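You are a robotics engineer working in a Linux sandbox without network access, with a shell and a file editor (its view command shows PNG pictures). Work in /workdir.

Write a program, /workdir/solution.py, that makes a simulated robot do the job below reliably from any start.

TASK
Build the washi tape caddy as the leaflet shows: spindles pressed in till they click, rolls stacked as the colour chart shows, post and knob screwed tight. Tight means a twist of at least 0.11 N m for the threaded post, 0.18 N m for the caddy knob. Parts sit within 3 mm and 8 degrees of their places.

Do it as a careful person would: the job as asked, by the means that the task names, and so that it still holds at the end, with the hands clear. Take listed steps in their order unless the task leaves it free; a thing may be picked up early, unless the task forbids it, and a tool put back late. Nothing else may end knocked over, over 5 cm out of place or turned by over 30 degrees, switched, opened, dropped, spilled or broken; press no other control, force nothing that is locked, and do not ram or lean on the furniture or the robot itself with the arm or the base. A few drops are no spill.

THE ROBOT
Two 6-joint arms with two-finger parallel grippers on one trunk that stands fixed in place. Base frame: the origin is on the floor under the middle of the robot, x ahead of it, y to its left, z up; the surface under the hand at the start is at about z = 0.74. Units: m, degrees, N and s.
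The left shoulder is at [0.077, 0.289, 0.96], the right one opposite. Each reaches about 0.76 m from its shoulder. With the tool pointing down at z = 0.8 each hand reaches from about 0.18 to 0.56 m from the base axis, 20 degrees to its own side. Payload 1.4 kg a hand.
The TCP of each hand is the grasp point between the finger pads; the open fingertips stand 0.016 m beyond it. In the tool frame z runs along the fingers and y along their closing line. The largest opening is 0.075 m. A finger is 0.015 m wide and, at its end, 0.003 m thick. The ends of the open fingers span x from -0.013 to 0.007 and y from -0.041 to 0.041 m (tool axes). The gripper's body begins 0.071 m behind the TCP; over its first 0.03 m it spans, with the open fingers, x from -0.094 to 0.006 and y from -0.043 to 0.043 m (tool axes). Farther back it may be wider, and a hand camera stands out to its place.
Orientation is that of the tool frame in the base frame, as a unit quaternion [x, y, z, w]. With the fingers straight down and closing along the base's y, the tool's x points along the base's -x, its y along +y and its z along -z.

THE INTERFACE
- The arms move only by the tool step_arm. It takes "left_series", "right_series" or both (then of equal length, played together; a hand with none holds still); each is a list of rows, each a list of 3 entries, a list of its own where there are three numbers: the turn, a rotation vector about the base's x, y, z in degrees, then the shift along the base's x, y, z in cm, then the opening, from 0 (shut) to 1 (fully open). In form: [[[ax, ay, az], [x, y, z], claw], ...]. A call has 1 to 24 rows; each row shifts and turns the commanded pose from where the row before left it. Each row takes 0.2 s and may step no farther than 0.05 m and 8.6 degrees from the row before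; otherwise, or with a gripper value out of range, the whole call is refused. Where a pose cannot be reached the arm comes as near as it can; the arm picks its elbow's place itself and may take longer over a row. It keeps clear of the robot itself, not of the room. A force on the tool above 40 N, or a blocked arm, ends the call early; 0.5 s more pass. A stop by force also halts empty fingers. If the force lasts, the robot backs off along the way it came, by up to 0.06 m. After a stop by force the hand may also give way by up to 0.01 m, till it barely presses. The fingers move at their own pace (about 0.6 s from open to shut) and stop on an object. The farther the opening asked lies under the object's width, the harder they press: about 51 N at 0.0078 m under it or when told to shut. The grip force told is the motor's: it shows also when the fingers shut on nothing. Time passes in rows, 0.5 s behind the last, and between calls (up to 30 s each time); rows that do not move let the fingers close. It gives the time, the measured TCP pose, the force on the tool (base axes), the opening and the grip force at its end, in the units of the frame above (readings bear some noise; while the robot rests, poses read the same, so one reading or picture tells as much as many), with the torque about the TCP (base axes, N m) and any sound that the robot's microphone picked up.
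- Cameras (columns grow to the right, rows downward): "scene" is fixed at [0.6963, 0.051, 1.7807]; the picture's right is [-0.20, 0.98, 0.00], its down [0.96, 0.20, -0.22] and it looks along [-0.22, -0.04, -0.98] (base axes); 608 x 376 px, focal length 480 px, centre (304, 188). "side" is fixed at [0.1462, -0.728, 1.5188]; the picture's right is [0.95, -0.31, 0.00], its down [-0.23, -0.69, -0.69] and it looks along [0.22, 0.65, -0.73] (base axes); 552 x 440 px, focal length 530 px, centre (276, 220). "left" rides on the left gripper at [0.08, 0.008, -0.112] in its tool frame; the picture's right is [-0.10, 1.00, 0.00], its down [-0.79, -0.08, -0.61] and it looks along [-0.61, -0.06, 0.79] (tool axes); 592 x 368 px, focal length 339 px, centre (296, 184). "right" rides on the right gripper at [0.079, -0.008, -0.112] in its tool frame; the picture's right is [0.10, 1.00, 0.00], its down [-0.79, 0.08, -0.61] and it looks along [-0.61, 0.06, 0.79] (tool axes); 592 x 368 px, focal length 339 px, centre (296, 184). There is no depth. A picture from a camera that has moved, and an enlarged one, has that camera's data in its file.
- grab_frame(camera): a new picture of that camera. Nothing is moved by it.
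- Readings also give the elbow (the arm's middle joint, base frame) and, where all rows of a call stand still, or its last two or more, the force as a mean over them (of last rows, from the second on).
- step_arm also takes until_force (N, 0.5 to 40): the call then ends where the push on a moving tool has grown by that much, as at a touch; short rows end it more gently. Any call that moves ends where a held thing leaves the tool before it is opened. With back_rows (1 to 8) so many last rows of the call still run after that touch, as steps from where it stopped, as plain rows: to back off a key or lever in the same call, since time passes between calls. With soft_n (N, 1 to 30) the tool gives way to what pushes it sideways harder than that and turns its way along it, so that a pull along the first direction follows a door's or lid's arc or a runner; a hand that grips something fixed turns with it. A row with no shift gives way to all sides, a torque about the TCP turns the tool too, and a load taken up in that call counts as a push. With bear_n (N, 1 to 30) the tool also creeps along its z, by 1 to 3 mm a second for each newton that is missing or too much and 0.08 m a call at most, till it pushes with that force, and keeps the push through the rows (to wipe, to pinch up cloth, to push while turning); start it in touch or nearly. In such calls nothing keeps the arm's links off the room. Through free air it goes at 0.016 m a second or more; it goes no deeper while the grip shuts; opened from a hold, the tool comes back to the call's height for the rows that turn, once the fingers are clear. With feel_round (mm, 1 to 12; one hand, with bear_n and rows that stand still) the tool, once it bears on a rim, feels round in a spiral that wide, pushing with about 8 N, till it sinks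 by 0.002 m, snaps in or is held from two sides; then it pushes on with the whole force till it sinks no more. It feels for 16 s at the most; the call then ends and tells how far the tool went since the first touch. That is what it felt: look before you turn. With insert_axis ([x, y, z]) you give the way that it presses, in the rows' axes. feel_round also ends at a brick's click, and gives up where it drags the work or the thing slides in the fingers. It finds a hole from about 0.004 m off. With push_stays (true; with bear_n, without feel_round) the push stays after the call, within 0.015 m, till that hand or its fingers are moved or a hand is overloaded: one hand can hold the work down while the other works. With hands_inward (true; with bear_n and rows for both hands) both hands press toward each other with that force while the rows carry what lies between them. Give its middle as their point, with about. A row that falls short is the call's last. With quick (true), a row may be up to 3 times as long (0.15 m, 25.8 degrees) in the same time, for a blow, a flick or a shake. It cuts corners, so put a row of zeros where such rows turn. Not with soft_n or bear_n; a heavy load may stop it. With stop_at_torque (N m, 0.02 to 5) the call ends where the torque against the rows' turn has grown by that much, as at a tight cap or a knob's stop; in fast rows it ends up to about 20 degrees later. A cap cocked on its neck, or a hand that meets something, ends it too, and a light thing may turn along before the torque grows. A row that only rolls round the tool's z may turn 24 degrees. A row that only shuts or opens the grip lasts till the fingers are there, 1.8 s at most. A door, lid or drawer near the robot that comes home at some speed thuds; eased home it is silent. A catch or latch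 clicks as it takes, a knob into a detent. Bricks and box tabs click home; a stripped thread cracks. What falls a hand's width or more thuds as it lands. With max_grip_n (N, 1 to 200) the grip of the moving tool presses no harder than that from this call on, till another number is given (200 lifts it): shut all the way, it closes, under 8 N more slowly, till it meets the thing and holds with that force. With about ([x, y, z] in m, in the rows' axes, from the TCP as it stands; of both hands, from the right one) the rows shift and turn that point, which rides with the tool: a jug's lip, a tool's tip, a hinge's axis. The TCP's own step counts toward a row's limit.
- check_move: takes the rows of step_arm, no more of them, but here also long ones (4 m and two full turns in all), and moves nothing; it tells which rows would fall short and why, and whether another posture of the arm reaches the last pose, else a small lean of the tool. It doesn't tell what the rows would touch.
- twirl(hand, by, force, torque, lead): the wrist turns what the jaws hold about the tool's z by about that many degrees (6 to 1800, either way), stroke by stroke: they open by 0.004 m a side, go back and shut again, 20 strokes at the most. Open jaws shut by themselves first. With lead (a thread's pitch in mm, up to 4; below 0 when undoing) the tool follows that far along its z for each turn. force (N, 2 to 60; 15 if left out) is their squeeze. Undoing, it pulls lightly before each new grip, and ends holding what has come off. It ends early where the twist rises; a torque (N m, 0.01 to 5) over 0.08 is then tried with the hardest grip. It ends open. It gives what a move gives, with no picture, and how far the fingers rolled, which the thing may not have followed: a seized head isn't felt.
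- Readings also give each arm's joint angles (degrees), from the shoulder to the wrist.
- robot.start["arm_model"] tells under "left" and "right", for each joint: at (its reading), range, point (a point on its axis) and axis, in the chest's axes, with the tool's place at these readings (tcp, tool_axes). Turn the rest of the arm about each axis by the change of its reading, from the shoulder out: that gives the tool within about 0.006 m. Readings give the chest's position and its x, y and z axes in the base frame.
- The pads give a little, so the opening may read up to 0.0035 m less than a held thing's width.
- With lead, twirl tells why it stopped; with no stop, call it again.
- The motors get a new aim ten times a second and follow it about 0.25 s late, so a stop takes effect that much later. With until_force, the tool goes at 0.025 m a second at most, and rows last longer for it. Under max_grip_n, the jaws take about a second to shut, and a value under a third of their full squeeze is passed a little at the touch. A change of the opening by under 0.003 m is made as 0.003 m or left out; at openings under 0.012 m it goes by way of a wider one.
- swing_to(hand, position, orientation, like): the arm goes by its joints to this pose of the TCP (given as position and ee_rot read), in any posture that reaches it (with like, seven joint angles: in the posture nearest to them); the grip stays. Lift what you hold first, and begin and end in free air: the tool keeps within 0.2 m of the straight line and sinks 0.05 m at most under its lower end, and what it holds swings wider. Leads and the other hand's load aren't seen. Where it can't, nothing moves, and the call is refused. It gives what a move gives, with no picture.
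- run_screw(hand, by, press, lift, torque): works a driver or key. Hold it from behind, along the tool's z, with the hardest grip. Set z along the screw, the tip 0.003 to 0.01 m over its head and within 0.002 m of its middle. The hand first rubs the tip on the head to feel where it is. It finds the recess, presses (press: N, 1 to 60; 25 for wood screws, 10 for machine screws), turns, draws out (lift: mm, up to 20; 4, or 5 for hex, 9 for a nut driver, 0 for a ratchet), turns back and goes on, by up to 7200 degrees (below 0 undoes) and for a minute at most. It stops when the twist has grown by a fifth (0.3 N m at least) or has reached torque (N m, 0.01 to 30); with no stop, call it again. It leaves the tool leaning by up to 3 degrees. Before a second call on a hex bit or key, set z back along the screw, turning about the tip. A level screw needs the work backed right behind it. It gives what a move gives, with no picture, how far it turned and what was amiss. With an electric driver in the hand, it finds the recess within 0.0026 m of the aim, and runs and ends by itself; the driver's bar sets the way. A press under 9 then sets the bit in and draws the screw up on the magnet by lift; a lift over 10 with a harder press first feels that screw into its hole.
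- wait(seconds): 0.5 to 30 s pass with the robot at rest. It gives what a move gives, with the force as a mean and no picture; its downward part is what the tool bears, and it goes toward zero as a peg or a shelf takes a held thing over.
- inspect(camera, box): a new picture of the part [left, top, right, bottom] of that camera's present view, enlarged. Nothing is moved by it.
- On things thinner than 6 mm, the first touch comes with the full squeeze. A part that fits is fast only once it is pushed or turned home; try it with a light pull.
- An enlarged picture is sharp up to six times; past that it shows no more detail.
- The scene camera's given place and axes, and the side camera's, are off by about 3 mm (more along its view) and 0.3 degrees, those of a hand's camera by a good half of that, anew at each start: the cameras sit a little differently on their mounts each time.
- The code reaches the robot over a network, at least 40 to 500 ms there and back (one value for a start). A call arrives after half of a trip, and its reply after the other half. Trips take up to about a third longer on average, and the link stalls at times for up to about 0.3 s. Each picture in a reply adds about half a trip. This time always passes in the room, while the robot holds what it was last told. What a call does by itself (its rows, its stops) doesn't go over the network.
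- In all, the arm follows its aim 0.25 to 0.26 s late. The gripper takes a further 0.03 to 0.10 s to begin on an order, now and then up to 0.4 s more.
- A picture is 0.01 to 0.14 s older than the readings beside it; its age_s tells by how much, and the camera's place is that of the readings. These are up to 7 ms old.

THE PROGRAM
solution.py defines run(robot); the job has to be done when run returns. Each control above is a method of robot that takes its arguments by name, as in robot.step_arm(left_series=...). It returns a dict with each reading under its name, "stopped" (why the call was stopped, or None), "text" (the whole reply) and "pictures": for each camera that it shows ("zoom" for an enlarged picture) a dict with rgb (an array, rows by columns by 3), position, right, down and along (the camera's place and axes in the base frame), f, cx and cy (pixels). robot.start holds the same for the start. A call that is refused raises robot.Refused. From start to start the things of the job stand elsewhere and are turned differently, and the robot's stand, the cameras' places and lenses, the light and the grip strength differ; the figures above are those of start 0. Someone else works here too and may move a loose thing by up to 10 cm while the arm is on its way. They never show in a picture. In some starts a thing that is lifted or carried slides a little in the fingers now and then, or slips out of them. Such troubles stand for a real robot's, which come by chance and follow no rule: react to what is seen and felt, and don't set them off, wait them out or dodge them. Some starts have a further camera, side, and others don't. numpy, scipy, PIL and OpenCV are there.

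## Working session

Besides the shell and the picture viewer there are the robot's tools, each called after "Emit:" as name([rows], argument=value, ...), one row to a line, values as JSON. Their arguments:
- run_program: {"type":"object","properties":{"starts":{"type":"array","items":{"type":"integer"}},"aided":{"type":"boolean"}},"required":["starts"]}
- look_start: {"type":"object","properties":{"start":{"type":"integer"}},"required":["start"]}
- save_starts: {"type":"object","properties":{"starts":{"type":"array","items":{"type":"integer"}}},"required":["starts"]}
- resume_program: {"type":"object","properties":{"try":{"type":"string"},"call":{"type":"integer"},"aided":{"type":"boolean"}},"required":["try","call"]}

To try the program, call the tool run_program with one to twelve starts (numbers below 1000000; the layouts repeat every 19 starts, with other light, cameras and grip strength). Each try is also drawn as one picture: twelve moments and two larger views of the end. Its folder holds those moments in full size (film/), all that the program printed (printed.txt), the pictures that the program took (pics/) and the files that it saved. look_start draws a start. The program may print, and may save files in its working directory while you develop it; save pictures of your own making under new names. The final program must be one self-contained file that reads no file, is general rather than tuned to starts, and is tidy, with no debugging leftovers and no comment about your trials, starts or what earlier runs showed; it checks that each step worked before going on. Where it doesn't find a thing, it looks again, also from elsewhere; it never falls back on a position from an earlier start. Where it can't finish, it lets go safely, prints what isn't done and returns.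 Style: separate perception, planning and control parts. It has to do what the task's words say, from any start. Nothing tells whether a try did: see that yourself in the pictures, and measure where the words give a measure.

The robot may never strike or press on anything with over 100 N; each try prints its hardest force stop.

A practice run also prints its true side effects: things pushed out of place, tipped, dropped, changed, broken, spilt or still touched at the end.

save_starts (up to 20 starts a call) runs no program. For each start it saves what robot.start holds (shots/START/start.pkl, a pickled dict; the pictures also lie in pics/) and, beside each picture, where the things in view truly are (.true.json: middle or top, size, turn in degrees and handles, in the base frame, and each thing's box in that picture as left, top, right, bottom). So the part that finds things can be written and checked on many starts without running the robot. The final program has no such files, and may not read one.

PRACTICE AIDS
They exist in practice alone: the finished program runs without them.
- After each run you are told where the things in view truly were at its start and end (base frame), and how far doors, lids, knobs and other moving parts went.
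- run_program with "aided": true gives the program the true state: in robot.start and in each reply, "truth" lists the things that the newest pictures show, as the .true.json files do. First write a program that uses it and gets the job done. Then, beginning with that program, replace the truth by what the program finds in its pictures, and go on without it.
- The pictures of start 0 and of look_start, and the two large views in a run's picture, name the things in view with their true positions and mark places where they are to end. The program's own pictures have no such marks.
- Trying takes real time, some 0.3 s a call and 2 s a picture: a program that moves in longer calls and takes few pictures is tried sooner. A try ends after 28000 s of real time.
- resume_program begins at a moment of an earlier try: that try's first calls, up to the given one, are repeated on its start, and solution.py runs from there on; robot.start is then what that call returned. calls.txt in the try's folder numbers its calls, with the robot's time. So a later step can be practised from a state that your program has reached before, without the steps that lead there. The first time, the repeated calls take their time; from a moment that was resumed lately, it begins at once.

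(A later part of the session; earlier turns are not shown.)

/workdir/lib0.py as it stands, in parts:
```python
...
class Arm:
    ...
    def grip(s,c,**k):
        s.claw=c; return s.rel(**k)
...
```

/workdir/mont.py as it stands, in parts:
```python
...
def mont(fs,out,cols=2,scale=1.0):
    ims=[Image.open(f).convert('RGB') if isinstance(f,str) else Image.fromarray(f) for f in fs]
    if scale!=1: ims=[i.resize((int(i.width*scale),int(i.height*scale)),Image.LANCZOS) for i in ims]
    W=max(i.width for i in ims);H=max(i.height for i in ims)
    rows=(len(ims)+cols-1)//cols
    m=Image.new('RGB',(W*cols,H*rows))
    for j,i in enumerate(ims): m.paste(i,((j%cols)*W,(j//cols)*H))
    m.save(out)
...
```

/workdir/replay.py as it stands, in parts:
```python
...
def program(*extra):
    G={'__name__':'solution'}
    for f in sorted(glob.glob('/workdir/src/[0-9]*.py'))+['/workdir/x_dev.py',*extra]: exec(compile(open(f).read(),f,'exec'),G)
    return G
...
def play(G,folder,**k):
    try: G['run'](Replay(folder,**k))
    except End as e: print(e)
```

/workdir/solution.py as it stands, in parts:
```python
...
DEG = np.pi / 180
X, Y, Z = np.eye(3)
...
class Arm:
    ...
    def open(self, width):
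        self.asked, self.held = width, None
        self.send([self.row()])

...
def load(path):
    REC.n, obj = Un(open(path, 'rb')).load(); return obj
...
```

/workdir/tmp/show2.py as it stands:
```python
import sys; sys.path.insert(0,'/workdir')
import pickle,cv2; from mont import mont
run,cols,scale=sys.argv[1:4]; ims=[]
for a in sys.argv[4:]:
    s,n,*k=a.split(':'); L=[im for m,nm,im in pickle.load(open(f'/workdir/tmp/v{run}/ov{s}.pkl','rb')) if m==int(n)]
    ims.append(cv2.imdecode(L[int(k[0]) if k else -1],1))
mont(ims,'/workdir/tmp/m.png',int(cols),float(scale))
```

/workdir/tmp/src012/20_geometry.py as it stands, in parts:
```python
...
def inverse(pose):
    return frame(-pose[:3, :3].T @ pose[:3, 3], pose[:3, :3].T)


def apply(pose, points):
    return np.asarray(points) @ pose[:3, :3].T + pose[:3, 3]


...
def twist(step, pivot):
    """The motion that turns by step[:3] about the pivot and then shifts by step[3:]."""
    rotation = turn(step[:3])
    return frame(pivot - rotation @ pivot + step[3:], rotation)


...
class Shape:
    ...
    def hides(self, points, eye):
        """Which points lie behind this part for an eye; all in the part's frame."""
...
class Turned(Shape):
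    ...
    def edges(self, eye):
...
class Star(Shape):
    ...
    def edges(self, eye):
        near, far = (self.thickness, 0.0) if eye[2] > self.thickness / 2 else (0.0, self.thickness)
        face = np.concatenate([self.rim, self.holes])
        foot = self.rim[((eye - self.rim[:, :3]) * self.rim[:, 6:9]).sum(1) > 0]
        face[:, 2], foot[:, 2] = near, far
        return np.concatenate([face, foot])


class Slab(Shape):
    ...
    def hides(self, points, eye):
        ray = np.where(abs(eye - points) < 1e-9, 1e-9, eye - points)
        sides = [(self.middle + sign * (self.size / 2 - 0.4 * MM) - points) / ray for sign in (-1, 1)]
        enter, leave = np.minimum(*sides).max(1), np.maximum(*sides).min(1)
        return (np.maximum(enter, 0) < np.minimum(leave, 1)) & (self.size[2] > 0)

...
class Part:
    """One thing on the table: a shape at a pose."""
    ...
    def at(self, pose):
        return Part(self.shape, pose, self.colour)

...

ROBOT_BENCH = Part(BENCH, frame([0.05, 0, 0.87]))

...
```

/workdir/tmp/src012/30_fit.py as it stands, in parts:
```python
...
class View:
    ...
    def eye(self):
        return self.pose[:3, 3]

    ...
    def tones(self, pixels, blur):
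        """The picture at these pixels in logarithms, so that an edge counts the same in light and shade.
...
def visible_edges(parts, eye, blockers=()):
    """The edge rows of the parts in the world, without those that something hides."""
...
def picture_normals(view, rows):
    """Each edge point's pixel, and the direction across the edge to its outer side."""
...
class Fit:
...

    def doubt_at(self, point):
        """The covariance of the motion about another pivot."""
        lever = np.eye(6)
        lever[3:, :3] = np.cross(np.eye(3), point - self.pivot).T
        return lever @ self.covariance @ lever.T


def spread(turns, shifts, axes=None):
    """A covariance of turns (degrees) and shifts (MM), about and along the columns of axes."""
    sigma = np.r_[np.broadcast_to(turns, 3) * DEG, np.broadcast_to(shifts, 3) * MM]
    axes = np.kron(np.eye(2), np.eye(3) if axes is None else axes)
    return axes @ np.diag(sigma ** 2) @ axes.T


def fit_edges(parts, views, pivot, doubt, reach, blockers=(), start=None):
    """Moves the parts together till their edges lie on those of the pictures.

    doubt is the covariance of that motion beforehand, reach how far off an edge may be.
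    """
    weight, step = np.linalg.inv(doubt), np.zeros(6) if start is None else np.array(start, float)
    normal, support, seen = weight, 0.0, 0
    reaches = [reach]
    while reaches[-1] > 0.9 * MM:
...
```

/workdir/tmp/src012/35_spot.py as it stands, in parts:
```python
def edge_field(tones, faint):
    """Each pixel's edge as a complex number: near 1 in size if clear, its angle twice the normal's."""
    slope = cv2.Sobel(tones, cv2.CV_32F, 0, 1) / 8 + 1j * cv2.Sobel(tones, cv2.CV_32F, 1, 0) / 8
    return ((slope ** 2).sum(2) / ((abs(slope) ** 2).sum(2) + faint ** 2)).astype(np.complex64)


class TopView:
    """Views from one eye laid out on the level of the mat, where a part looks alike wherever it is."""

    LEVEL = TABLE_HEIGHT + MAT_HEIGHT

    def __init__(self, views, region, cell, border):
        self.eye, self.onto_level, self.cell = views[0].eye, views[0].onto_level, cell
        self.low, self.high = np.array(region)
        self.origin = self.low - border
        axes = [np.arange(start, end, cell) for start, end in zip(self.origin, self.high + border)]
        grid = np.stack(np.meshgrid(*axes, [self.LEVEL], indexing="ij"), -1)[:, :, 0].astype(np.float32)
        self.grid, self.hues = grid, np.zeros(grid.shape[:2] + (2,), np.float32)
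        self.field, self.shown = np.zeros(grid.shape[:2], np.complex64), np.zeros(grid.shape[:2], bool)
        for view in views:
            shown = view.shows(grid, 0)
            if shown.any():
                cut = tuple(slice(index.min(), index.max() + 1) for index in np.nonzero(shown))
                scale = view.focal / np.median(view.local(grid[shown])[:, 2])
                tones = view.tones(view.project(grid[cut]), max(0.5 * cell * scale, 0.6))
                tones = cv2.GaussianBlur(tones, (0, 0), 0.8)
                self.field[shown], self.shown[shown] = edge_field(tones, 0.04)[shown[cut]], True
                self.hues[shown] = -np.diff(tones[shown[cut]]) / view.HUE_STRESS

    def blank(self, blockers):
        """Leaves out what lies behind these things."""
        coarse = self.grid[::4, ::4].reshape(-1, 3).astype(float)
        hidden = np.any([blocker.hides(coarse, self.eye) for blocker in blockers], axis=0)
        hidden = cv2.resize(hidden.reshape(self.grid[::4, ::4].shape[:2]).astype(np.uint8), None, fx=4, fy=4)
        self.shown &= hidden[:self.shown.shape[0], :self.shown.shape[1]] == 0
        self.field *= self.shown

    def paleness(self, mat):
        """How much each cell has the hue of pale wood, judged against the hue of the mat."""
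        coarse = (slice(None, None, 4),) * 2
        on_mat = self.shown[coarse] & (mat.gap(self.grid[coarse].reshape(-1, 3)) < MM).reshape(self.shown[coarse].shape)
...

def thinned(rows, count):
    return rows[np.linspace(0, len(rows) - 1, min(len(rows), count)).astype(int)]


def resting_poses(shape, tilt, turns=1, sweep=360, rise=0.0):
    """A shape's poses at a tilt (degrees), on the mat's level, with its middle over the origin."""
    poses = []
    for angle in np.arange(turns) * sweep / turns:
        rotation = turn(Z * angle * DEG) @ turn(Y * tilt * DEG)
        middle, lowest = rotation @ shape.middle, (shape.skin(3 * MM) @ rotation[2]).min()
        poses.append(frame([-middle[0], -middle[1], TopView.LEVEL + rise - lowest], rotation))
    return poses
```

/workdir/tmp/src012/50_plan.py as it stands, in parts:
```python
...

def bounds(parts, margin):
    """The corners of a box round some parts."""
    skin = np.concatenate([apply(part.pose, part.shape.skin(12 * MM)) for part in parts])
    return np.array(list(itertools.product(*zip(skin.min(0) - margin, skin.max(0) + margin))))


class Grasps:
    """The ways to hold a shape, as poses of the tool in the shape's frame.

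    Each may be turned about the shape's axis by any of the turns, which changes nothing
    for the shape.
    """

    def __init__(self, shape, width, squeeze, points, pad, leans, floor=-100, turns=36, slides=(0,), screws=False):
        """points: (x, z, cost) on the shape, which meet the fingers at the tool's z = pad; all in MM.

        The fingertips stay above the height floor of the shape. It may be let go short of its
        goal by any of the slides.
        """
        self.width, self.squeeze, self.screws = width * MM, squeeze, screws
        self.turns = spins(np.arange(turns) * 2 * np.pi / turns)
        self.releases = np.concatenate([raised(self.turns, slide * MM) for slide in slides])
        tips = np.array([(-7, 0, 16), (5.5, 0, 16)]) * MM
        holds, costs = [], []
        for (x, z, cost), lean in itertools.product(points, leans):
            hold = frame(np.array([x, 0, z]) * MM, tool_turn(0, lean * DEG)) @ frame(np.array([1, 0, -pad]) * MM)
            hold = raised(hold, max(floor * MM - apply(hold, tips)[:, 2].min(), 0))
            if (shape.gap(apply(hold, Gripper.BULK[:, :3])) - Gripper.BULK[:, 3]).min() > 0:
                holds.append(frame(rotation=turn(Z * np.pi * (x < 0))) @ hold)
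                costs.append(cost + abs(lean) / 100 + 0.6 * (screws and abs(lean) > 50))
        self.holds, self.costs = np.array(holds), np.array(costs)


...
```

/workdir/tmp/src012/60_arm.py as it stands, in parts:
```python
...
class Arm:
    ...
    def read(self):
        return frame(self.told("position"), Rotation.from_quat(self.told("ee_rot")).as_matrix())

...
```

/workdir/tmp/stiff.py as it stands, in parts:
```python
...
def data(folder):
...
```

```bash
cd /workdir && for s in 7 8; do echo == $s; sed -n '/STEP post/,/stroke/p' runs/012_start$s/notes.txt | grep  "align\|lower\|seated\|MISH" | cut -c1-150; done; python3 tmp/show2.py 012 3 0.75 3:59:0 3:60:1 3:60:2 7:61 7:62 7:60:1 8:70:0 8:72 8:58:1
```

```text
== 7
[57] align [ 0.14 -2.02 -0.08  7.85 -1.13 -9.98]
[60] align [ 0.75 -0.17 -0.01  0.43  0.78  1.06]
[61] lower 7.876 [ 5.95 -4.26] [-2.6, 1.1, 6.6]
[62]   seated sup=0.07/91 d=[-0.03 -0.05 -0.    0.09 -0.02 -0.69] sd=[0.3  0.27 0.3  0.2  0.3  0.2 ] [ 0.12 -0.04  7.18]
[62] MISHAP the post did not find its stud
[67] align [-0.26 -0.27 -0.43  4.77 -2.4  -7.73]
[70] align [ 0.18 -0.14 -0.12  0.86 -0.25  1.55]
[71] lower 3.645 [ 2.62 -0.93] [-0.8, 0.3, 3.9]
[72]   seated sup=0.71/91 d=[0.03 0.03 0.   0.14 0.07 0.26] sd=[0.28 0.17 0.3  0.09 0.29 0.14] [0.11 0.1  3.9 ]
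== 8
[55] align [-0.97  0.59 -0.14  4.27 -0.95 -9.97]
[58] align [ 0.04 -1.06 -0.21 -0.64 -1.45  1.17]
[61] align [ 0.33 -0.64  0.39  0.22  1.9   3.57]
[64] align [ 0.1   0.11  0.49 -0.92  1.32  0.24]
[67] align [ 0.17  0.23  0.19 -0.84  1.3  -0.15]
[70] align [-0.06 -0.12 -0.26 -0.2  -0.28 -0.15]
[71] lower 7.586 [4.8 1.2] [-2.6, -1.5, 4.8]
[72]   seated sup=0.12/90 d=[ 0.04 -0.1   0.    0.32  0.1   0.86] sd=[0.29 0.27 0.3  0.19 0.29 0.17] [0.39 0.12 8.45]
[72] MISHAP the post did not find its stud
[77] align [ 0.03 -0.18 -0.18  0.49 -0.29 -6.94]
[80] align [-0.38 -0.02  0.02  0.23 -0.78 -0.38]
[81] lower 2.704 [1.37 0.9 ] [-5.0, -2.1, 6.2]
[82]   seated sup=0.69/90 d=[ 0.02  0.06 -0.    0.18 -0.06  1.46] sd=[0.28 0.18 0.3  0.11 0.29 0.14] [ 0.13 -0.04  4.16]Traceback (most recent call last):
  File "/workdir/tmp/show2.py", line 6, in <module>
    ims.append(cv2.imdecode(L[int(k[0]) if k else -1],1))
                            ~^^^^^^^^^^^^^^^^^^^^^^^^
IndexError: list index out of range
```

View /workdir/tmp/m.png

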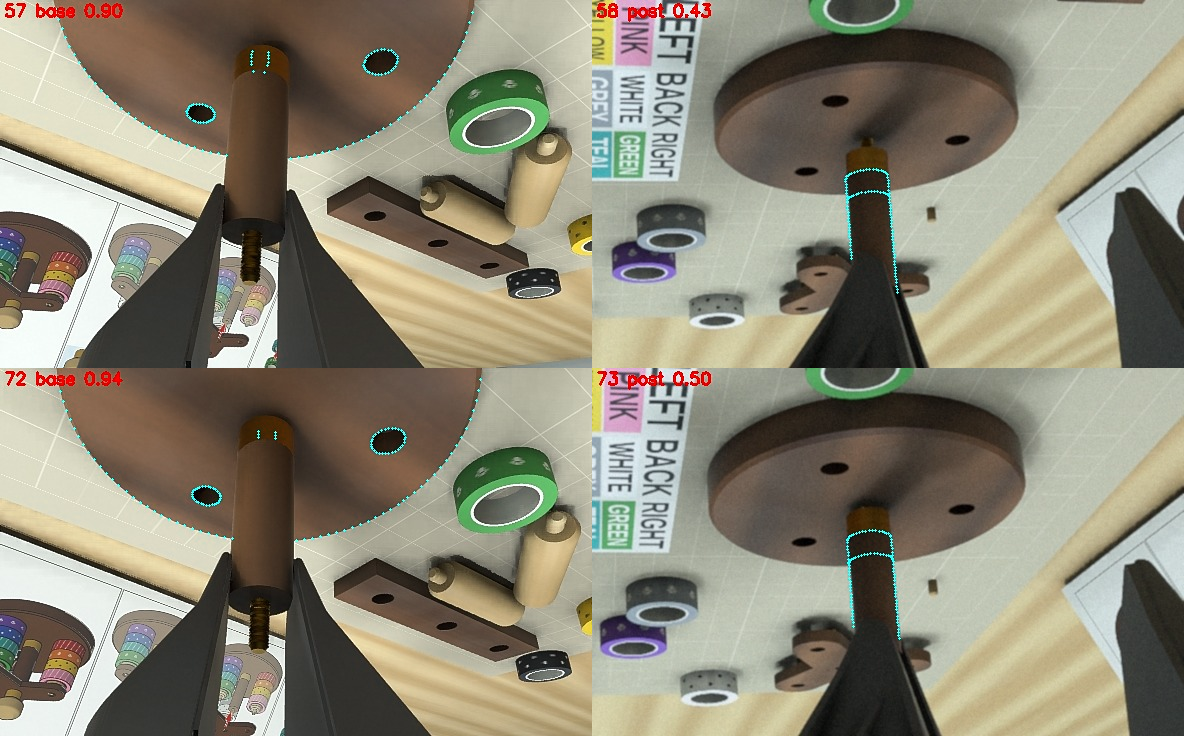

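```bash
cd /workdir && ls -l --time-style=full-iso solution.py runs/012_start*/film.png runs/012_start*/record.pkl | awk '{print $7,$9}'; cat > tmp/fric.py <<'E'
from stiff import *
rows=[]
for s in (2,3,6,7,0,8,4,5):
    log=pickle.load(open(f'/workdir/runs/012_start{s}/record.pkl','rb'))
    D=data(f'/workdir/runs/012_start{s}')
    for h in ('left','right'):
        d=[x for x in D if x['h']==h]
        A=[];B=[]
        for a,b in zip(d,d[1:]):
            if a['stopped'] or b['stopped'] or 'reach' in log[b['n']][2]['text']: continue
            if np.abs(b['q']-a['q']).max()>12*DEG or np.abs(a['qc']-a['q']).max()>15*DEG or np.isnan(a['qc']).any() or np.isnan(b['qc']).any(): continue
            A.append(b['tau']-a['tau']); B.append((b['qc']-b['q'])-(a['qc']-a['q']))
        if len(A)>15:
            A=np.array(A);B=np.array(B)
            print(s,h,len(A),'kp',np.round(-(A*B).sum(0)/(B*B).sum(0),1),'inv',np.round(-(A*A).sum(0)/(A*B).sum(0),1))
    # free-air lag after long moves
    E=[(x['qc']-x['q'],np.sign(x['dq']),abs(x['dq']),x['tau']) for x in D if x['n']<50 and not x['stopped'] and np.abs(x['qc']-x['q']).max()<5*DEG]
    if len(E)>12:
        e,sg,m,t=map(np.array,zip(*E)); out=[]
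        for j in range(6):
            k=m[:,j]>4*DEG; X=np.c_[sg[k,j],np.ones(k.sum())]; c=np.linalg.lstsq(X,e[k,j],rcond=None)[0]; c2=np.linalg.lstsq(X,t[k,j],rcond=None)[0]
            out.append((c[0]/DEG,c[1]/DEG,np.std(X@c-e[k,j])/DEG,c2[0]))
        print('   lag/bias/rest/tau',*np.round(np.array(out).T,2))
E
cd tmp; python3 fric.py
```

```text
00:00:00.000000000 runs/012_start0/film.png
17:26:25.156564782 runs/012_start0/record.pkl
00:00:00.000000000 runs/012_start2/film.png
17:30:15.520554437 runs/012_start2/record.pkl
00:00:00.000000000 runs/012_start3/film.png
17:36:33.084537481 runs/012_start3/record.pkl
00:00:00.000000000 runs/012_start4/film.png
17:28:15.800559813 runs/012_start4/record.pkl
00:00:00.000000000 runs/012_start5/film.png
17:25:14.988567933 runs/012_start5/record.pkl
00:00:00.000000000 runs/012_start6/film.png
17:19:03.092584635 runs/012_start6/record.pkl
00:00:00.000000000 runs/012_start7/film.png
17:26:45.644563862 runs/012_start7/record.pkl
00:00:00.000000000 runs/012_start8/film.png
17:27:17.716562422 runs/012_start8/record.pkl
17:08:43.460612462 solution.py
2 right 55 kp [ 77.4 346.2  67.3  21.8  18.3  15.5] inv [1789.6  399.6  968.4   57.6   73.8   66. ]
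   lag/bias/rest/tau [ 0.04  0.02 -0.04 -0.11  0.17  0.21] [-0.01 -0.01  0.   -0.04 -0.04 -0.04] [0.09 0.32 0.49 0.38 0.12 0.21] [-0.24  0.3  -0.93  0.12  0.04 -0.09]
3 left 141 kp [ 54.8 145.1  -8.2  14.2  13.7  -5.2] inv [ 3404.    389.1 -1736.6   400.9   185.9  -583.4]
3 right 16 kp [-298.   193.2   15.7   21.7   39.9   16.4] inv [-866.4  501.4 5397.6 1420.4  703.6  176.1]
   lag/bias/rest/tau [-0.06  0.13 -0.05  0.07  0.22  0.24] [ 0.12 -0.04 -0.06  0.1   0.06  0.14] [0.27 0.49 0.59 0.3  0.12 0.39] [-0.06  0.21 -0.65 -0.12 -0.01 -0.01]
6 right 40 kp [-56.7 286.   88.9   0.8  11.8   2.8] inv [-2080.4   467.6   931.6 31070.8   121.1    82.6]
   lag/bias/rest/tau [0.08 0.11 0.01 0.17 0.22 0.18] [ 0.02 -0.    0.05  0.    0.09  0.07] [0.16 0.22 0.27 0.21 0.14 0.24] [-0.14  0.19 -0.63  0.21 -0.02 -0.04]
7 left 44 kp [165.1 316.   90.8   7.9  29.   12. ] inv [3955.2  407.5  705.5  714.2  358.1  144.8]
   lag/bias/rest/tau [-0.    0.04 -0.    0.08  0.25  0.06] [ 0.03  0.06 -0.02 -0.01 -0.03 -0.01] [0.09 0.25 0.31 0.29 0.21 0.17] [-0.05  0.18 -0.91  0.03 -0.02 -0.04]
0 left 32 kp [145.2 350.2 104.1  14.1   8.4   9.1] inv [1094.4  443.7  605.5   37.7   28.1   18.7]
   lag/bias/rest/tau [-0.03  0.1   0.05  0.17  0.19  0.06] [ 0.05  0.09 -0.17  0.16  0.05 -0.03] [0.28 0.41 0.66 0.42 0.11 0.29] [ 0.04  0.32 -0.99 -0.2  -0.11 -0.05]
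8 left 61 kp [-129.8  343.    53.3   12.3   25.1   10.4] inv [-1877.9   475.4   472.9   190.4   116.8    34.9]
8 right 17 kp [-25.3 247.9 -23.1  48.2   8.5  -0.6] inv [-3621.9   386.8 -4338.8   569.9   180.8  -608.3]
   lag/bias/rest/tau [ 0.29 -0.05 -0.3   0.26  0.17  0.14] [-0.11 -0.36  0.73 -0.5  -0.09  0.22] [0.44 0.66 1.19 0.98 0.39 0.54] [-0.11  0.02 -0.45 -0.02  0.02 -0.04]
   lag/bias/rest/tau [ 0.02 -0.08 -0.16  0.05  0.21  0.16] [-0.12 -0.07  0.17 -0.06  0.03 -0.13] [0.46 0.26 0.4  0.37 0.2  0.56] [ 0.05  0.1  -0.55 -0.08 -0.02 -0.02]
```

```bash
cd /workdir && cat > tmp/fric2.py <<'E'
from stiff import *
import re
P=[]
for s in (2,3,7,8):
    D=data(f'/workdir/runs/012_start{s}'); notes=open(f'/workdir/runs/012_start{s}/notes.txt').read()
    al={int(m) for m in re.findall(r'\[(\d+)\] align',notes)}
    for h in ('left','right'):
        d=[x for x in D if x['h']==h]
        for a,b in zip(d,d[1:]):
            if b['n']-1 in al and b['n']+2 in al and not (s==3 and b['n']<80) and np.abs(b['qc']-b['q']).max()<4*DEG:
                P.append((s,b['n'],b['dq']/DEG,(b['q']-a['q'])/DEG,(a['qc']-a['q'])/DEG,(b['qc']-b['q'])/DEG))
print(len(P))
im=np.full((640,1260,3),255,np.uint8)
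for j in range(6):
    x0,y0=(j%3)*420+210,(j//3)*320+160; sc=100 if j<3 else 70
    cv2.line(im,(x0-200,y0),(x0+200,y0),(0,0,0)); cv2.line(im,(x0,y0-150),(x0,y0+150),(0,0,0)); cv2.line(im,(x0-150,y0+150),(x0+150,y0-150),(180,180,180))
    cv2.circle(im,(x0+sc,y0),3,(0,0,0),-1)
    for s,n,dc,dq,e0,e1 in P:
        cv2.circle(im,(int(x0+np.clip(dc[j]*sc,-200,200)),int(y0-np.clip(dq[j]*sc,-150,150))),2,{2:(255,0,0),3:(0,160,0),7:(0,0,255),8:(200,0,200)}[s],-1)
cv2.imwrite('/workdir/tmp/m.png',im)
for p in [p for p in P if p[0]==8][:16]: print(p[1],'cmd',np.round(p[2],2),'moved',np.round(p[3],2),'e',np.round(p[5],2))
E
cd tmp; python3 fric2.py
```

```text
100
130 cmd [-0.47 -0.01  1.92 -2.35  0.96 -0.06] moved [-0.52  0.16  1.78 -2.27  1.26 -0.38] e [ 0.03 -0.02 -0.57  0.39  0.1  -0.02]
140 cmd [-0.27 -0.35  2.34 -2.99  0.6   0.55] moved [-0.14 -0.24  1.91 -2.28  0.14  0.51] e [ 0.08  0.08 -0.1  -0.51  0.24  0.09]
175 cmd [-0.12  1.09  0.5  -2.61  0.37  0.36] moved [-0.08  1.11  0.3  -2.25  0.33  0.6 ] e [ 0.24  0.19 -0.69  0.27 -0.15  0.19]
178 cmd [-0.06  0.02  0.24 -0.52  0.01 -0.37] moved [-0.13 -0.05  0.06 -0.21  0.38 -0.15] e [ 0.31  0.26 -0.52 -0.05 -0.52 -0.03]
181 cmd [ 0.02  0.04  0.14 -0.25 -0.23 -0.23] moved [ 0.02  0.24  0.09 -0.6  -0.12 -0.39] e [ 0.3   0.05 -0.46  0.3  -0.64  0.13]
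191 cmd [-0.04  0.9   0.23 -1.51  0.19 -0.04] moved [-0.04  0.77  0.06 -0.97  0.33 -0.18] e [ 0.14  0.13 -0.46  0.03 -0.1  -0.16]
201 cmd [ 0.04  1.36 -0.6  -1.18 -0.11  0.14] moved [ 0.    1.32 -0.65 -0.6  -0.06  0.06] e [ 0.17  0.12 -0.17 -0.67 -0.06 -0.11]
204 cmd [ 0.13  0.13 -0.06 -0.65 -0.25  0.16] moved [ 0.04  0.29  0.06 -1.28  0.   -0.09] e [ 0.25 -0.04 -0.29 -0.04 -0.31  0.14]
207 cmd [ 0.08 -0.08 -0.12  0.45 -0.13  0.2 ] moved [-0.01 -0.    0.08 -0.06  0.16 -0.04] e [ 0.34 -0.11 -0.49  0.46 -0.61  0.38]
210 cmd [ 0.09 -0.14  0.1   0.05 -0.15  0.18] moved [ 0.13 -0.1   0.11 -0.03 -0.12  0.06] e [ 0.3  -0.16 -0.5   0.54 -0.63  0.5 ]
220 cmd [ 0.17  1.19 -0.16 -1.5  -0.2  -0.28] moved [ 0.18  1.4  -0.14 -1.81 -0.32 -0.32] e [ 0.35  0.25 -0.64  0.08 -0.56  0.31]
223 cmd [-0.07 -0.1   0.15 -0.01  0.24  0.15] moved [-0.14  0.07 -0.19  0.12  0.38  0.22] e [ 0.42  0.08 -0.3  -0.05 -0.7   0.24]
226 cmd [-0.05 -0.2   0.23  0.13  0.03 -0.04] moved [ 0.06 -0.05  0.41 -0.09 -0.15  0.05] e [ 0.31 -0.07 -0.47  0.17 -0.53  0.15]
229 cmd [-0.13 -0.23 -0.18  0.24  0.3   0.11] moved [-0.05 -0.03 -0.42  0.4  -0.03  0.1 ] e [ 0.24 -0.27 -0.24  0.02 -0.2   0.16]
239 cmd [-0.18  0.79  0.09 -0.92  0.37 -0.12] moved [-0.06  0.89  0.11 -0.93  0.07 -0.05] e [ 0.03  0.08 -0.55  0.07  0.21  0.04]
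242 cmd [-0.11  0.05  0.15 -0.47  0.23 -0.1 ] moved [-0.12 -0.01 -0.01 -0.15  0.39 -0.22] e [ 0.03  0.13 -0.39 -0.24  0.05  0.17]
```

View /workdir/tmp/m.png

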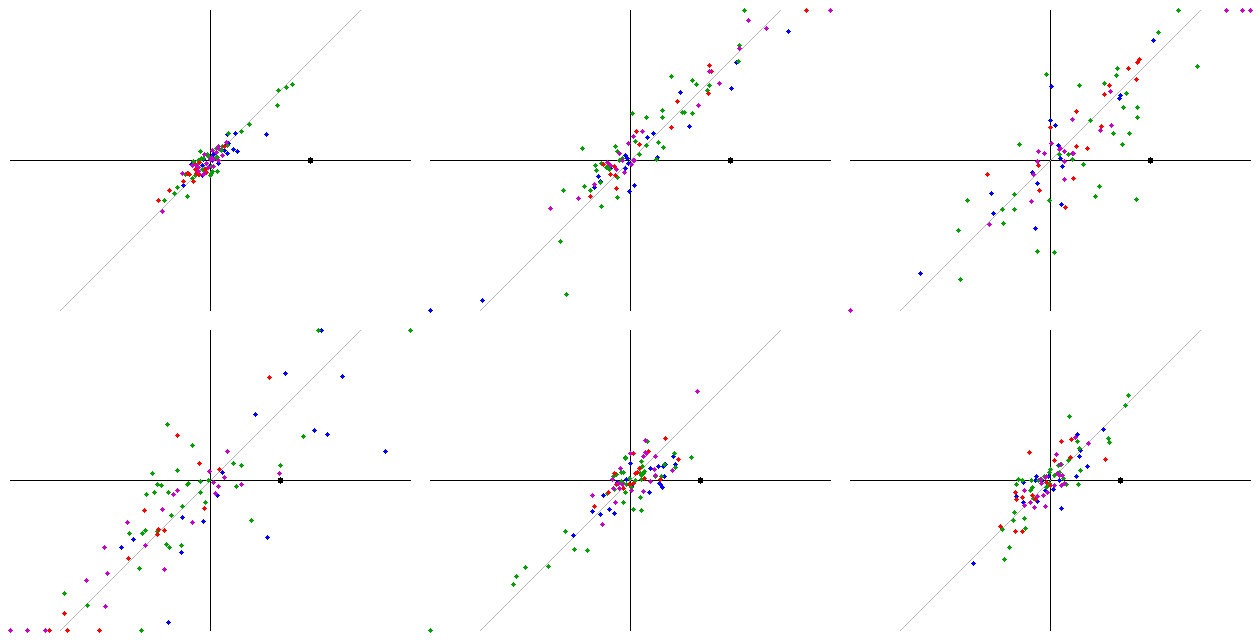

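```bash
cd /workdir; for s in 2 7 8 3; do echo == $s; sed -n '/STEP back/,$p' runs/012_start$s/notes.txt | grep  "lower\|seated\|STEP\|assembly\|snap" | cut -c1-130 | awk '/STEP/{if($4==p){k++}else{k=0};p=$4} k<2' | grep -v STEP | sed 's/sd=\[[^]]*\]//' | head -12; done;  python3 tmp/show2.py 012 3 0.72 2:175 2:174 2:173:0 7:129 7:127 7:126:0 8:134 8:185 8:161 3:242 3:271:0 3:271
```

```text
== 2
[153] assembly sup=0.06/413 d=[-0.   -0.   -2.5   2.08  2.08 -0.  ] 
[174] lower 11.34 [ 7.2  -0.87] [-8.1, -4.5, 12.9]
[175]   seated sup=0.13/101 d=[-0.04  0.03 -0.    0.01  0.04 -1.05]  [-0.    0.02 12.29]
[177] assembly sup=0.06/81 d=[0.   0.   0.44 4.84 2.29 0.  ] 
[197] lower 7.009 [ 2.57 -0.2 ] [-5.1, -5.8, 7.0]
[198]   seated sup=0.18/97 d=[-1.15  1.86  0.   -0.08 -0.16  0.42]  [-1.11 -0.8   9.45]
== 7
[118] assembly sup=0.68/412 d=[-0.    0.   -3.14  4.59  4.86 -0.  ] 
[128] lower 7.129 [ 3.5  -2.67] [-1.5, 1.4, 6.8]
[129]   seated sup=0.73/152 d=[-1.29 -0.43 -0.    3.31 -2.61  0.84]  [ 3.54 -3.33  9.98]
[131] assembly sup=0.70/356 d=[-0.   -0.   -3.19  0.13  0.18  0.  ] 
[144] lower 6.125 [ 1.56 -1.71] [-0.4, 1.3, 4.7]
[145]   seated sup=0.74/138 d=[-1.6  -0.23  0.    1.55 -2.59  1.55]  [ 1.68 -3.49  9.69]
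== 8
[126] assembly sup=0.52/342 d=[-0.01 -0.   -1.19  3.6   6.97  0.  ] 
[133] lower 8.424 [ 3.08 -1.01] [-4.1, 2.9, 4.8]
[134]   seated sup=0.14/74 d=[-0.43 -0.14 -0.    1.08 -0.78 -0.01]  [ 1.16 -1.02 10.41]
[136] assembly sup=0.75/65 d=[-0.   -0.    1.64 -0.05 -0.09  0.  ] 
[143] lower 4.603 [ 1.63 -0.23] [-1.6, 0.9, 3.7]
[161]   seated sup=0.04/93 d=[ 0.01  0.01 -0.    0.03 -0.02  1.31]  [ 0.02 -0.01  1.31]
[161] WARN not seated
== 3
[118] assembly sup=0.66/411 d=[ 0.   -0.    1.31  2.48  2.67 -0.  ] 
[129] lower 5.603 [ 0.29 -2.56] [-0.6, 1.3, 3.1]
[130]   seated sup=0.83/69 d=[ 0.3  -1.41 -0.    1.59 -0.75  1.05]  [ 2.38 -0.58  8.66]
[132] assembly sup=0.65/324 d=[ 0.   -0.   -0.83 -0.02 -0.03 -0.  ] 
[148] lower 6.052 [ 1.9  -1.88] [2.0, -1.2, 1.3]
[149]   seated sup=0.84/70 d=[ 0.17 -1.2  -0.    2.43 -1.4   0.64]  [ 3.1  -1.31  8.7 ]Traceback (most recent call last):
  File "/workdir/tmp/show2.py", line 6, in <module>
    ims.append(cv2.imdecode(L[int(k[0]) if k else -1],1))
                            ~^^^^^^^^^^^^^^^^^^^^^^^^
IndexError: list index out of range
```

```bash
cd /workdir && python3 tmp/show2.py 012 3 0.72 2:153 2:173 2:175 7:118 7:127 7:129 8:126 8:134 8:185
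```

```text
Traceback (most recent call last):
  File "/workdir/tmp/show2.py", line 6, in <module>
    ims.append(cv2.imdecode(L[int(k[0]) if k else -1],1))
                            ~^^^^^^^^^^^^^^^^^^^^^^^^
IndexError: list index out of range
```

View /workdir/tmp/m.png

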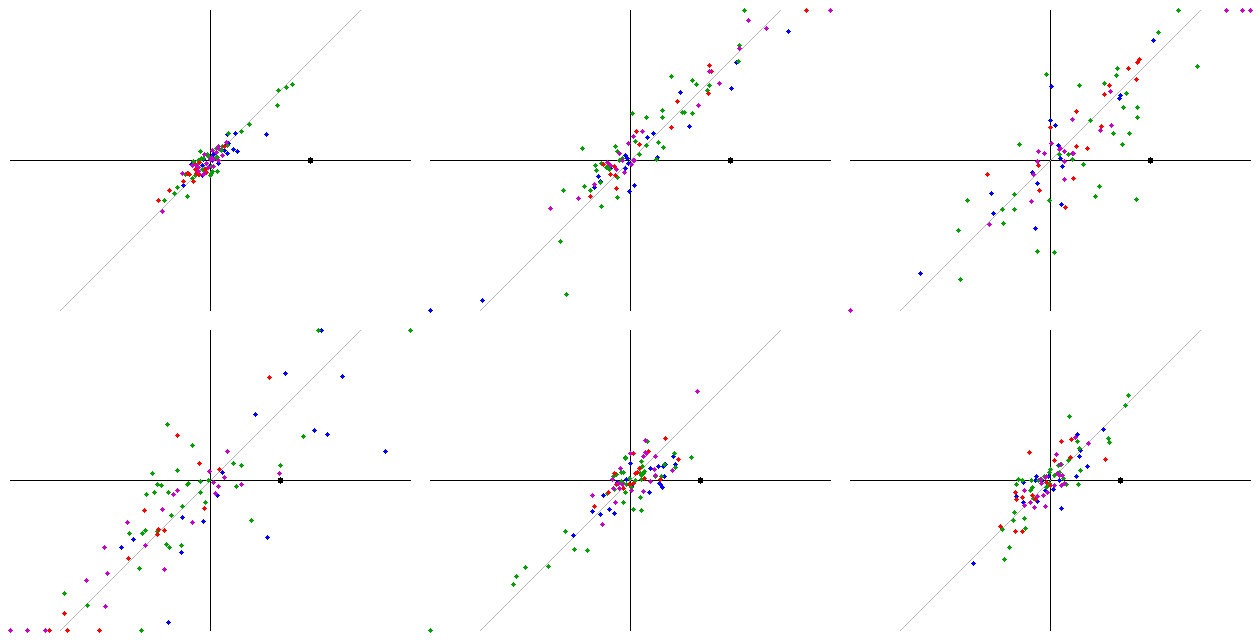

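```bash
cd /workdir && cat > tmp/show2.py <<'E'
import sys,os; sys.path.insert(0,'/workdir')
import pickle,cv2; from mont import mont
run,cols,scale=sys.argv[1:4]; ims=[]
if os.path.exists('/workdir/tmp/m.png'): os.remove('/workdir/tmp/m.png')
for a in sys.argv[4:]:
    s,n,*k=a.split(':'); A=pickle.load(open(f'/workdir/tmp/v{run}/ov{s}.pkl','rb')); n=max(m for m,_,_ in A if m<=int(n)); L=[im for m,nm,im in A if m==n]
    ims.append(cv2.imdecode(L[min(int(k[0]),len(L)-1) if k else -1],1))
mont(ims,'/workdir/tmp/m.png',int(cols),float(scale))
E
python3 tmp/show2.py 012 3 0.72 2:153 2:173 2:175 7:118 7:127 7:129 8:126 8:134 8:185
```

```text
(no output)
```

View /workdir/tmp/m.png

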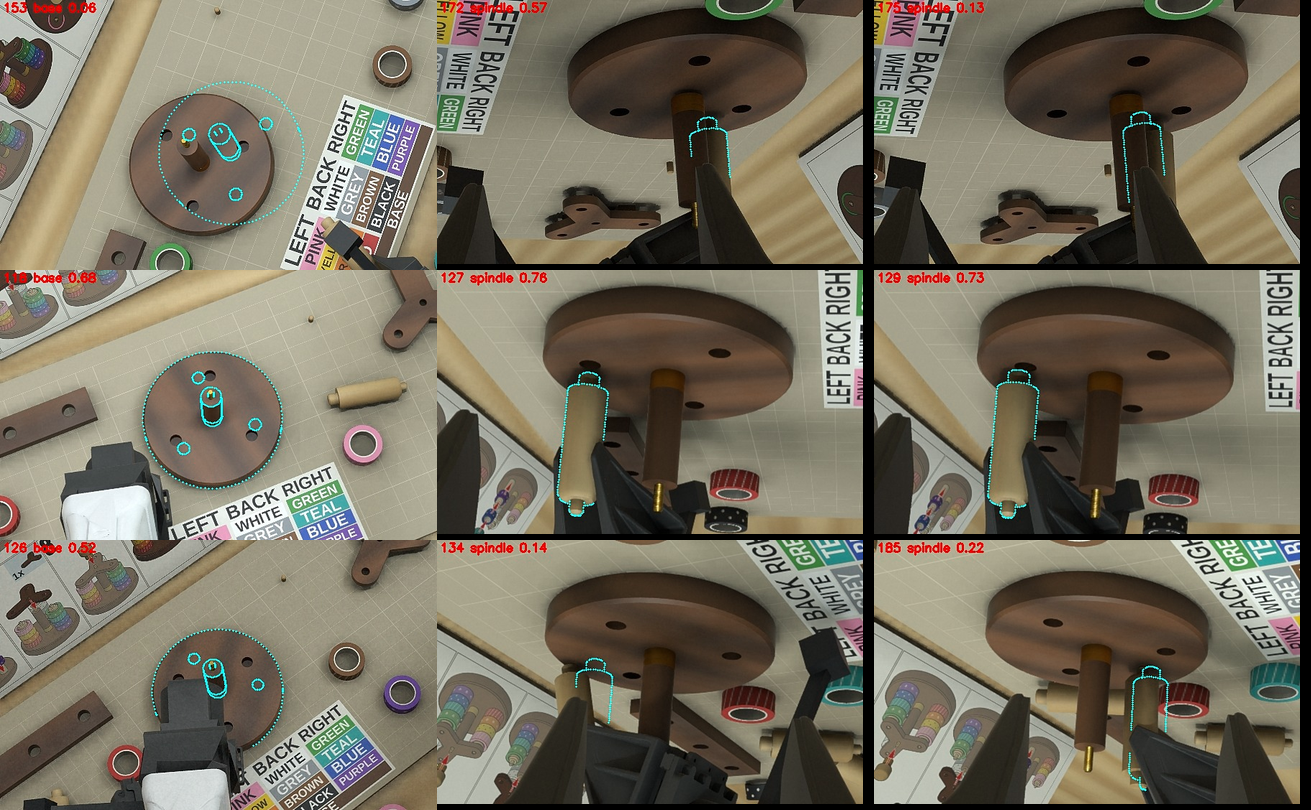

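```bash
cd /workdir && python3 - <<'E'
p='src/30_fit.py'; s=open(p).read()
a=s.index('    def doubt_at'); b=s.index('def spread')
s=s[:a].rstrip()+'\n\n\n'+s[b:]
s=s.replace("def fit_edges(parts, views, pivot, doubt, reach, blockers=(), start=None):","def fit_edges(parts, views, pivot, doubt, reach, blockers=(), start=None):")
s=s.rstrip()+'''


def edge_field(tones, faint):
    """Each pixel's edge as a complex number: near 1 in size if clear, its angle twice the normal's."""
    slope = cv2.Sobel(tones, cv2.CV_32F, 0, 1) / 8 + 1j * cv2.Sobel(tones, cv2.CV_32F, 1, 0) / 8
    return ((slope ** 2).sum(2) / ((abs(slope) ** 2).sum(2) + faint ** 2)).astype(np.complex64)


def thinned(rows, count):
    return rows[np.linspace(0, len(rows) - 1, min(len(rows), count)).astype(int)]


class EdgeMap:
    """The edges of one view at a coarse grain, for trying very many poses of some parts."""

    CHANCE = 0.15

    def __init__(self, view, place, grain, blockers):
        """What the blockers hide of things as far away as place is left out."""
        depth = view.local(place)[2]
        self.view, self.stride = view, max(grain * view.focal / depth, 1.0)
        spots = np.stack(np.meshgrid(*(np.arange(self.stride / 2, side, self.stride) for side in view.size)), -1)
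        coarse = spots[::2, ::2]
        points = apply(view.pose, depth * np.dstack([(coarse - view.centre) / view.focal, np.ones(coarse.shape[:2])]))
        hidden = np.zeros(coarse.shape[:2], bool)
        for blocker in blockers:
            hidden |= blocker.hides(points.reshape(-1, 3), view.eye).reshape(hidden.shape)
        shown = ~np.kron(hidden, np.ones((2, 2), bool))[:len(spots), :spots.shape[1]]
        self.shown = np.pad(shown, 1)
        self.field = np.pad(edge_field(view.tones(spots, 1.1 * self.stride), 0.04) * shown, 1)

    def scores(self, parts, motions):
        """For each of some small motions of the parts, how many of their edge points meet an edge."""
        rows = thinned(visible_edges(parts, self.view.eye), 300)
        _, normals = picture_normals(self.view, rows)
        moves = (inverse(self.view.pose) @ motions).astype(np.float32)
        local = moves[:, :3, :3] @ rows[:, :3].T.astype(np.float32) + moves[:, :3, 3:]
        pixels = self.view.focal * local[:, :2] / np.maximum(local[:, 2:], 1e-3) + self.view.centre[:, None]
        column, row = (np.clip(pixels[:, k] / self.stride + 1, 0, self.field.shape[1 - k] - 1).astype(int) for k in (0, 1))
        weights = ((normals[:, 1] - 1j * normals[:, 0]) ** 2).astype(np.complex64)
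        return (self.field[row, column] @ weights).real - self.CHANCE * self.shown[row, column].sum(1)


def shifts_within(reach, step, *axes):
    """A grid of shifts along some axes, as motions."""
    counts = np.arange(-round(reach / step), round(reach / step) + 1)
    shifts = np.array(list(itertools.product(counts * step, repeat=len(axes)))) @ np.array(axes)
    motions = np.tile(np.eye(4), (len(shifts), 1, 1))
    motions[:, :3, 3] = shifts
    return motions[np.linalg.norm(shifts, axis=1) < reach + step / 2]


def turns_within(reach, step, axis, pivot):
    """Turns about one axis through a pivot, as motions."""
    counts = np.arange(-round(reach / step), round(reach / step) + 1)
    return [twist(np.r_[axis * count * step, 0, 0, 0], pivot) for count in counts]


def seek_edges(parts, views, pivot, doubt, grain, blockers, shifts, turns=(np.eye(4),)):
    """Like fit_edges, for parts that may be off by any of the turns and then any of the shifts."""
    maps = [EdgeMap(view, pivot, grain, blockers) for view in views]
    scores = np.array([sum(edges.scores([part.at(motion @ part.pose) for part in parts], shifts) for edges in maps)
                       for motion in turns])
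    marks = bounds(parts, 0.0)
    places = np.array([shifts[:, :3, :3] @ apply(motion, marks).T + shifts[:, :3, 3:] for motion in turns])
    fits = []
    while len(fits) < 3 and np.isfinite(scores.max()):
        best = np.unravel_index(scores.argmax(), scores.shape)
        scores[np.linalg.norm(places - places[best], axis=2).max(-1) < 3.5 * grain] = -np.inf
        motion = shifts[best[1]] @ turns[best[0]]
        fit = fit_edges([part.at(motion @ part.pose) for part in parts], views, apply(motion, pivot), doubt,
                        2 * grain, blockers)
        fit.motion = fit.motion @ motion
        fits.append(fit)
    return max(fits, key=lambda fit: (fit.support - EdgeMap.CHANCE) * np.sqrt(fit.seen))
'''
open(p,'w').write(s)
p='src/35_spot.py'; s=open(p).read()
s=s[s.index('class TopView'):]
a=s.index('def thinned'); b=s.index('def resting_poses'); s=s[:a]+s[b:]
open(p,'w').write(s)
p='src/50_plan.py'; s=open(p).read()
a=s.index('def bounds'); b=s.index('class Grasps'); bd=s[a:b]; s=s[:a]+s[b:]
open(p,'w').write(s)
p='src/20_geometry.py'; s=open(p).read()
s=s.replace("ROBOT_BENCH = Part(",bd+"ROBOT_BENCH = Part(")
open(p,'w').write(s)
E
for f in src/*.py; do python3 - "$f" <<'E'
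import sys; p=sys.argv[1]; s=open(p).read().rstrip()+'\n\n\n'; open(p,'w').write(s)
E
done
cat > tmp/cap.py <<'E'
"""capture the inputs of see_assembly / see_held / see_seated fits from run 012 for offline tests"""
import sys; sys.path.insert(0,'/workdir')
from replay import *
import copy,traceback
for s in sys.argv[1:]:
    G=program('x_3.py'); inner=G['fit_edges']; out=[]; hold={}
    pk=G['Workbench'].pick
    def pick(self,part,T):
        a=pk(self,part,T)
        if a: hold['grip']=a.grip.copy(); hold['arm']=a
        return a
    G['Workbench'].pick=pick
    def fe(parts,views,pivot,doubt,reach,blockers=(),start=None):
        who=[f.name for f in traceback.extract_stack()][-2]
        f=inner(parts,views,pivot,doubt,reach,blockers,start)
        if who in ('see_assembly','see_held','see_seated','pick'):
            out.append(dict(n=G['REC'].n,who=who,parts=[copy.copy(p) for p in parts],view=copy.copy(views[0]),pivot=pivot,blockers=[copy.copy(b) for b in blockers],fit=f,tool=hold['arm'].pose if hold else None,grip0=hold.get('grip')))
        return f
    G['fit_edges']=fe; play(G,f'/workdir/runs/012_start{s}')
    for o in out: o['view'].rgb=cv2.imencode('.png',o['view'].rgb)[1]
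    G['Pk'](open(f'/workdir/tmp/v012/cap{s}.pkl','wb')).dump(out)
E
(python3 tmp/cap.py 3 0 7 4 > tmp/d1.txt 2>&1 & python3 tmp/cap.py 6 2 5 8 > tmp/d2.txt 2>&1; wait); cut -c1-100 tmp/d1.txt tmp/d2.txt | grep -v "^done\|^calls"; ls -la tmp/v012
```

```text
diverged at 154: step_arm vs inspect
total 248204
drwxr-xr-x 2 agent agent     4096 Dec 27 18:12 .
drwxr-xr-x 4 agent agent     4096 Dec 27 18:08 ..
-rw-r--r-- 1 agent agent 17959443 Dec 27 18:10 cap0.pkl
-rw-r--r-- 1 agent agent 26450088 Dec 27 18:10 cap2.pkl
-rw-r--r-- 1 agent agent 58088810 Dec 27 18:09 cap3.pkl
-rw-r--r-- 1 agent agent  9198246 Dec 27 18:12 cap4.pkl
-rw-r--r-- 1 agent agent 13166048 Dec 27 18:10 cap5.pkl
-rw-r--r-- 1 agent agent 20168710 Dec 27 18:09 cap6.pkl
-rw-r--r-- 1 agent agent 18730673 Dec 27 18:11 cap7.pkl
-rw-r--r-- 1 agent agent 27969762 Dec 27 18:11 cap8.pkl
-rw-r--r-- 1 agent agent  6016436 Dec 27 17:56 ov0.pkl
-rw-r--r-- 1 agent agent  8843186 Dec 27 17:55 ov2.pkl
-rw-r--r-- 1 agent agent 21576892 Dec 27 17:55 ov3.pkl
-rw-r--r-- 1 agent agent  3964515 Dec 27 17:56 ov5.pkl
-rw-r--r-- 1 agent agent  6802538 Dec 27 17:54 ov6.pkl
-rw-r--r-- 1 agent agent  5820460 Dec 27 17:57 ov7.pkl
-rw-r--r-- 1 agent agent  9373738 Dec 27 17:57 ov8.pkl
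```

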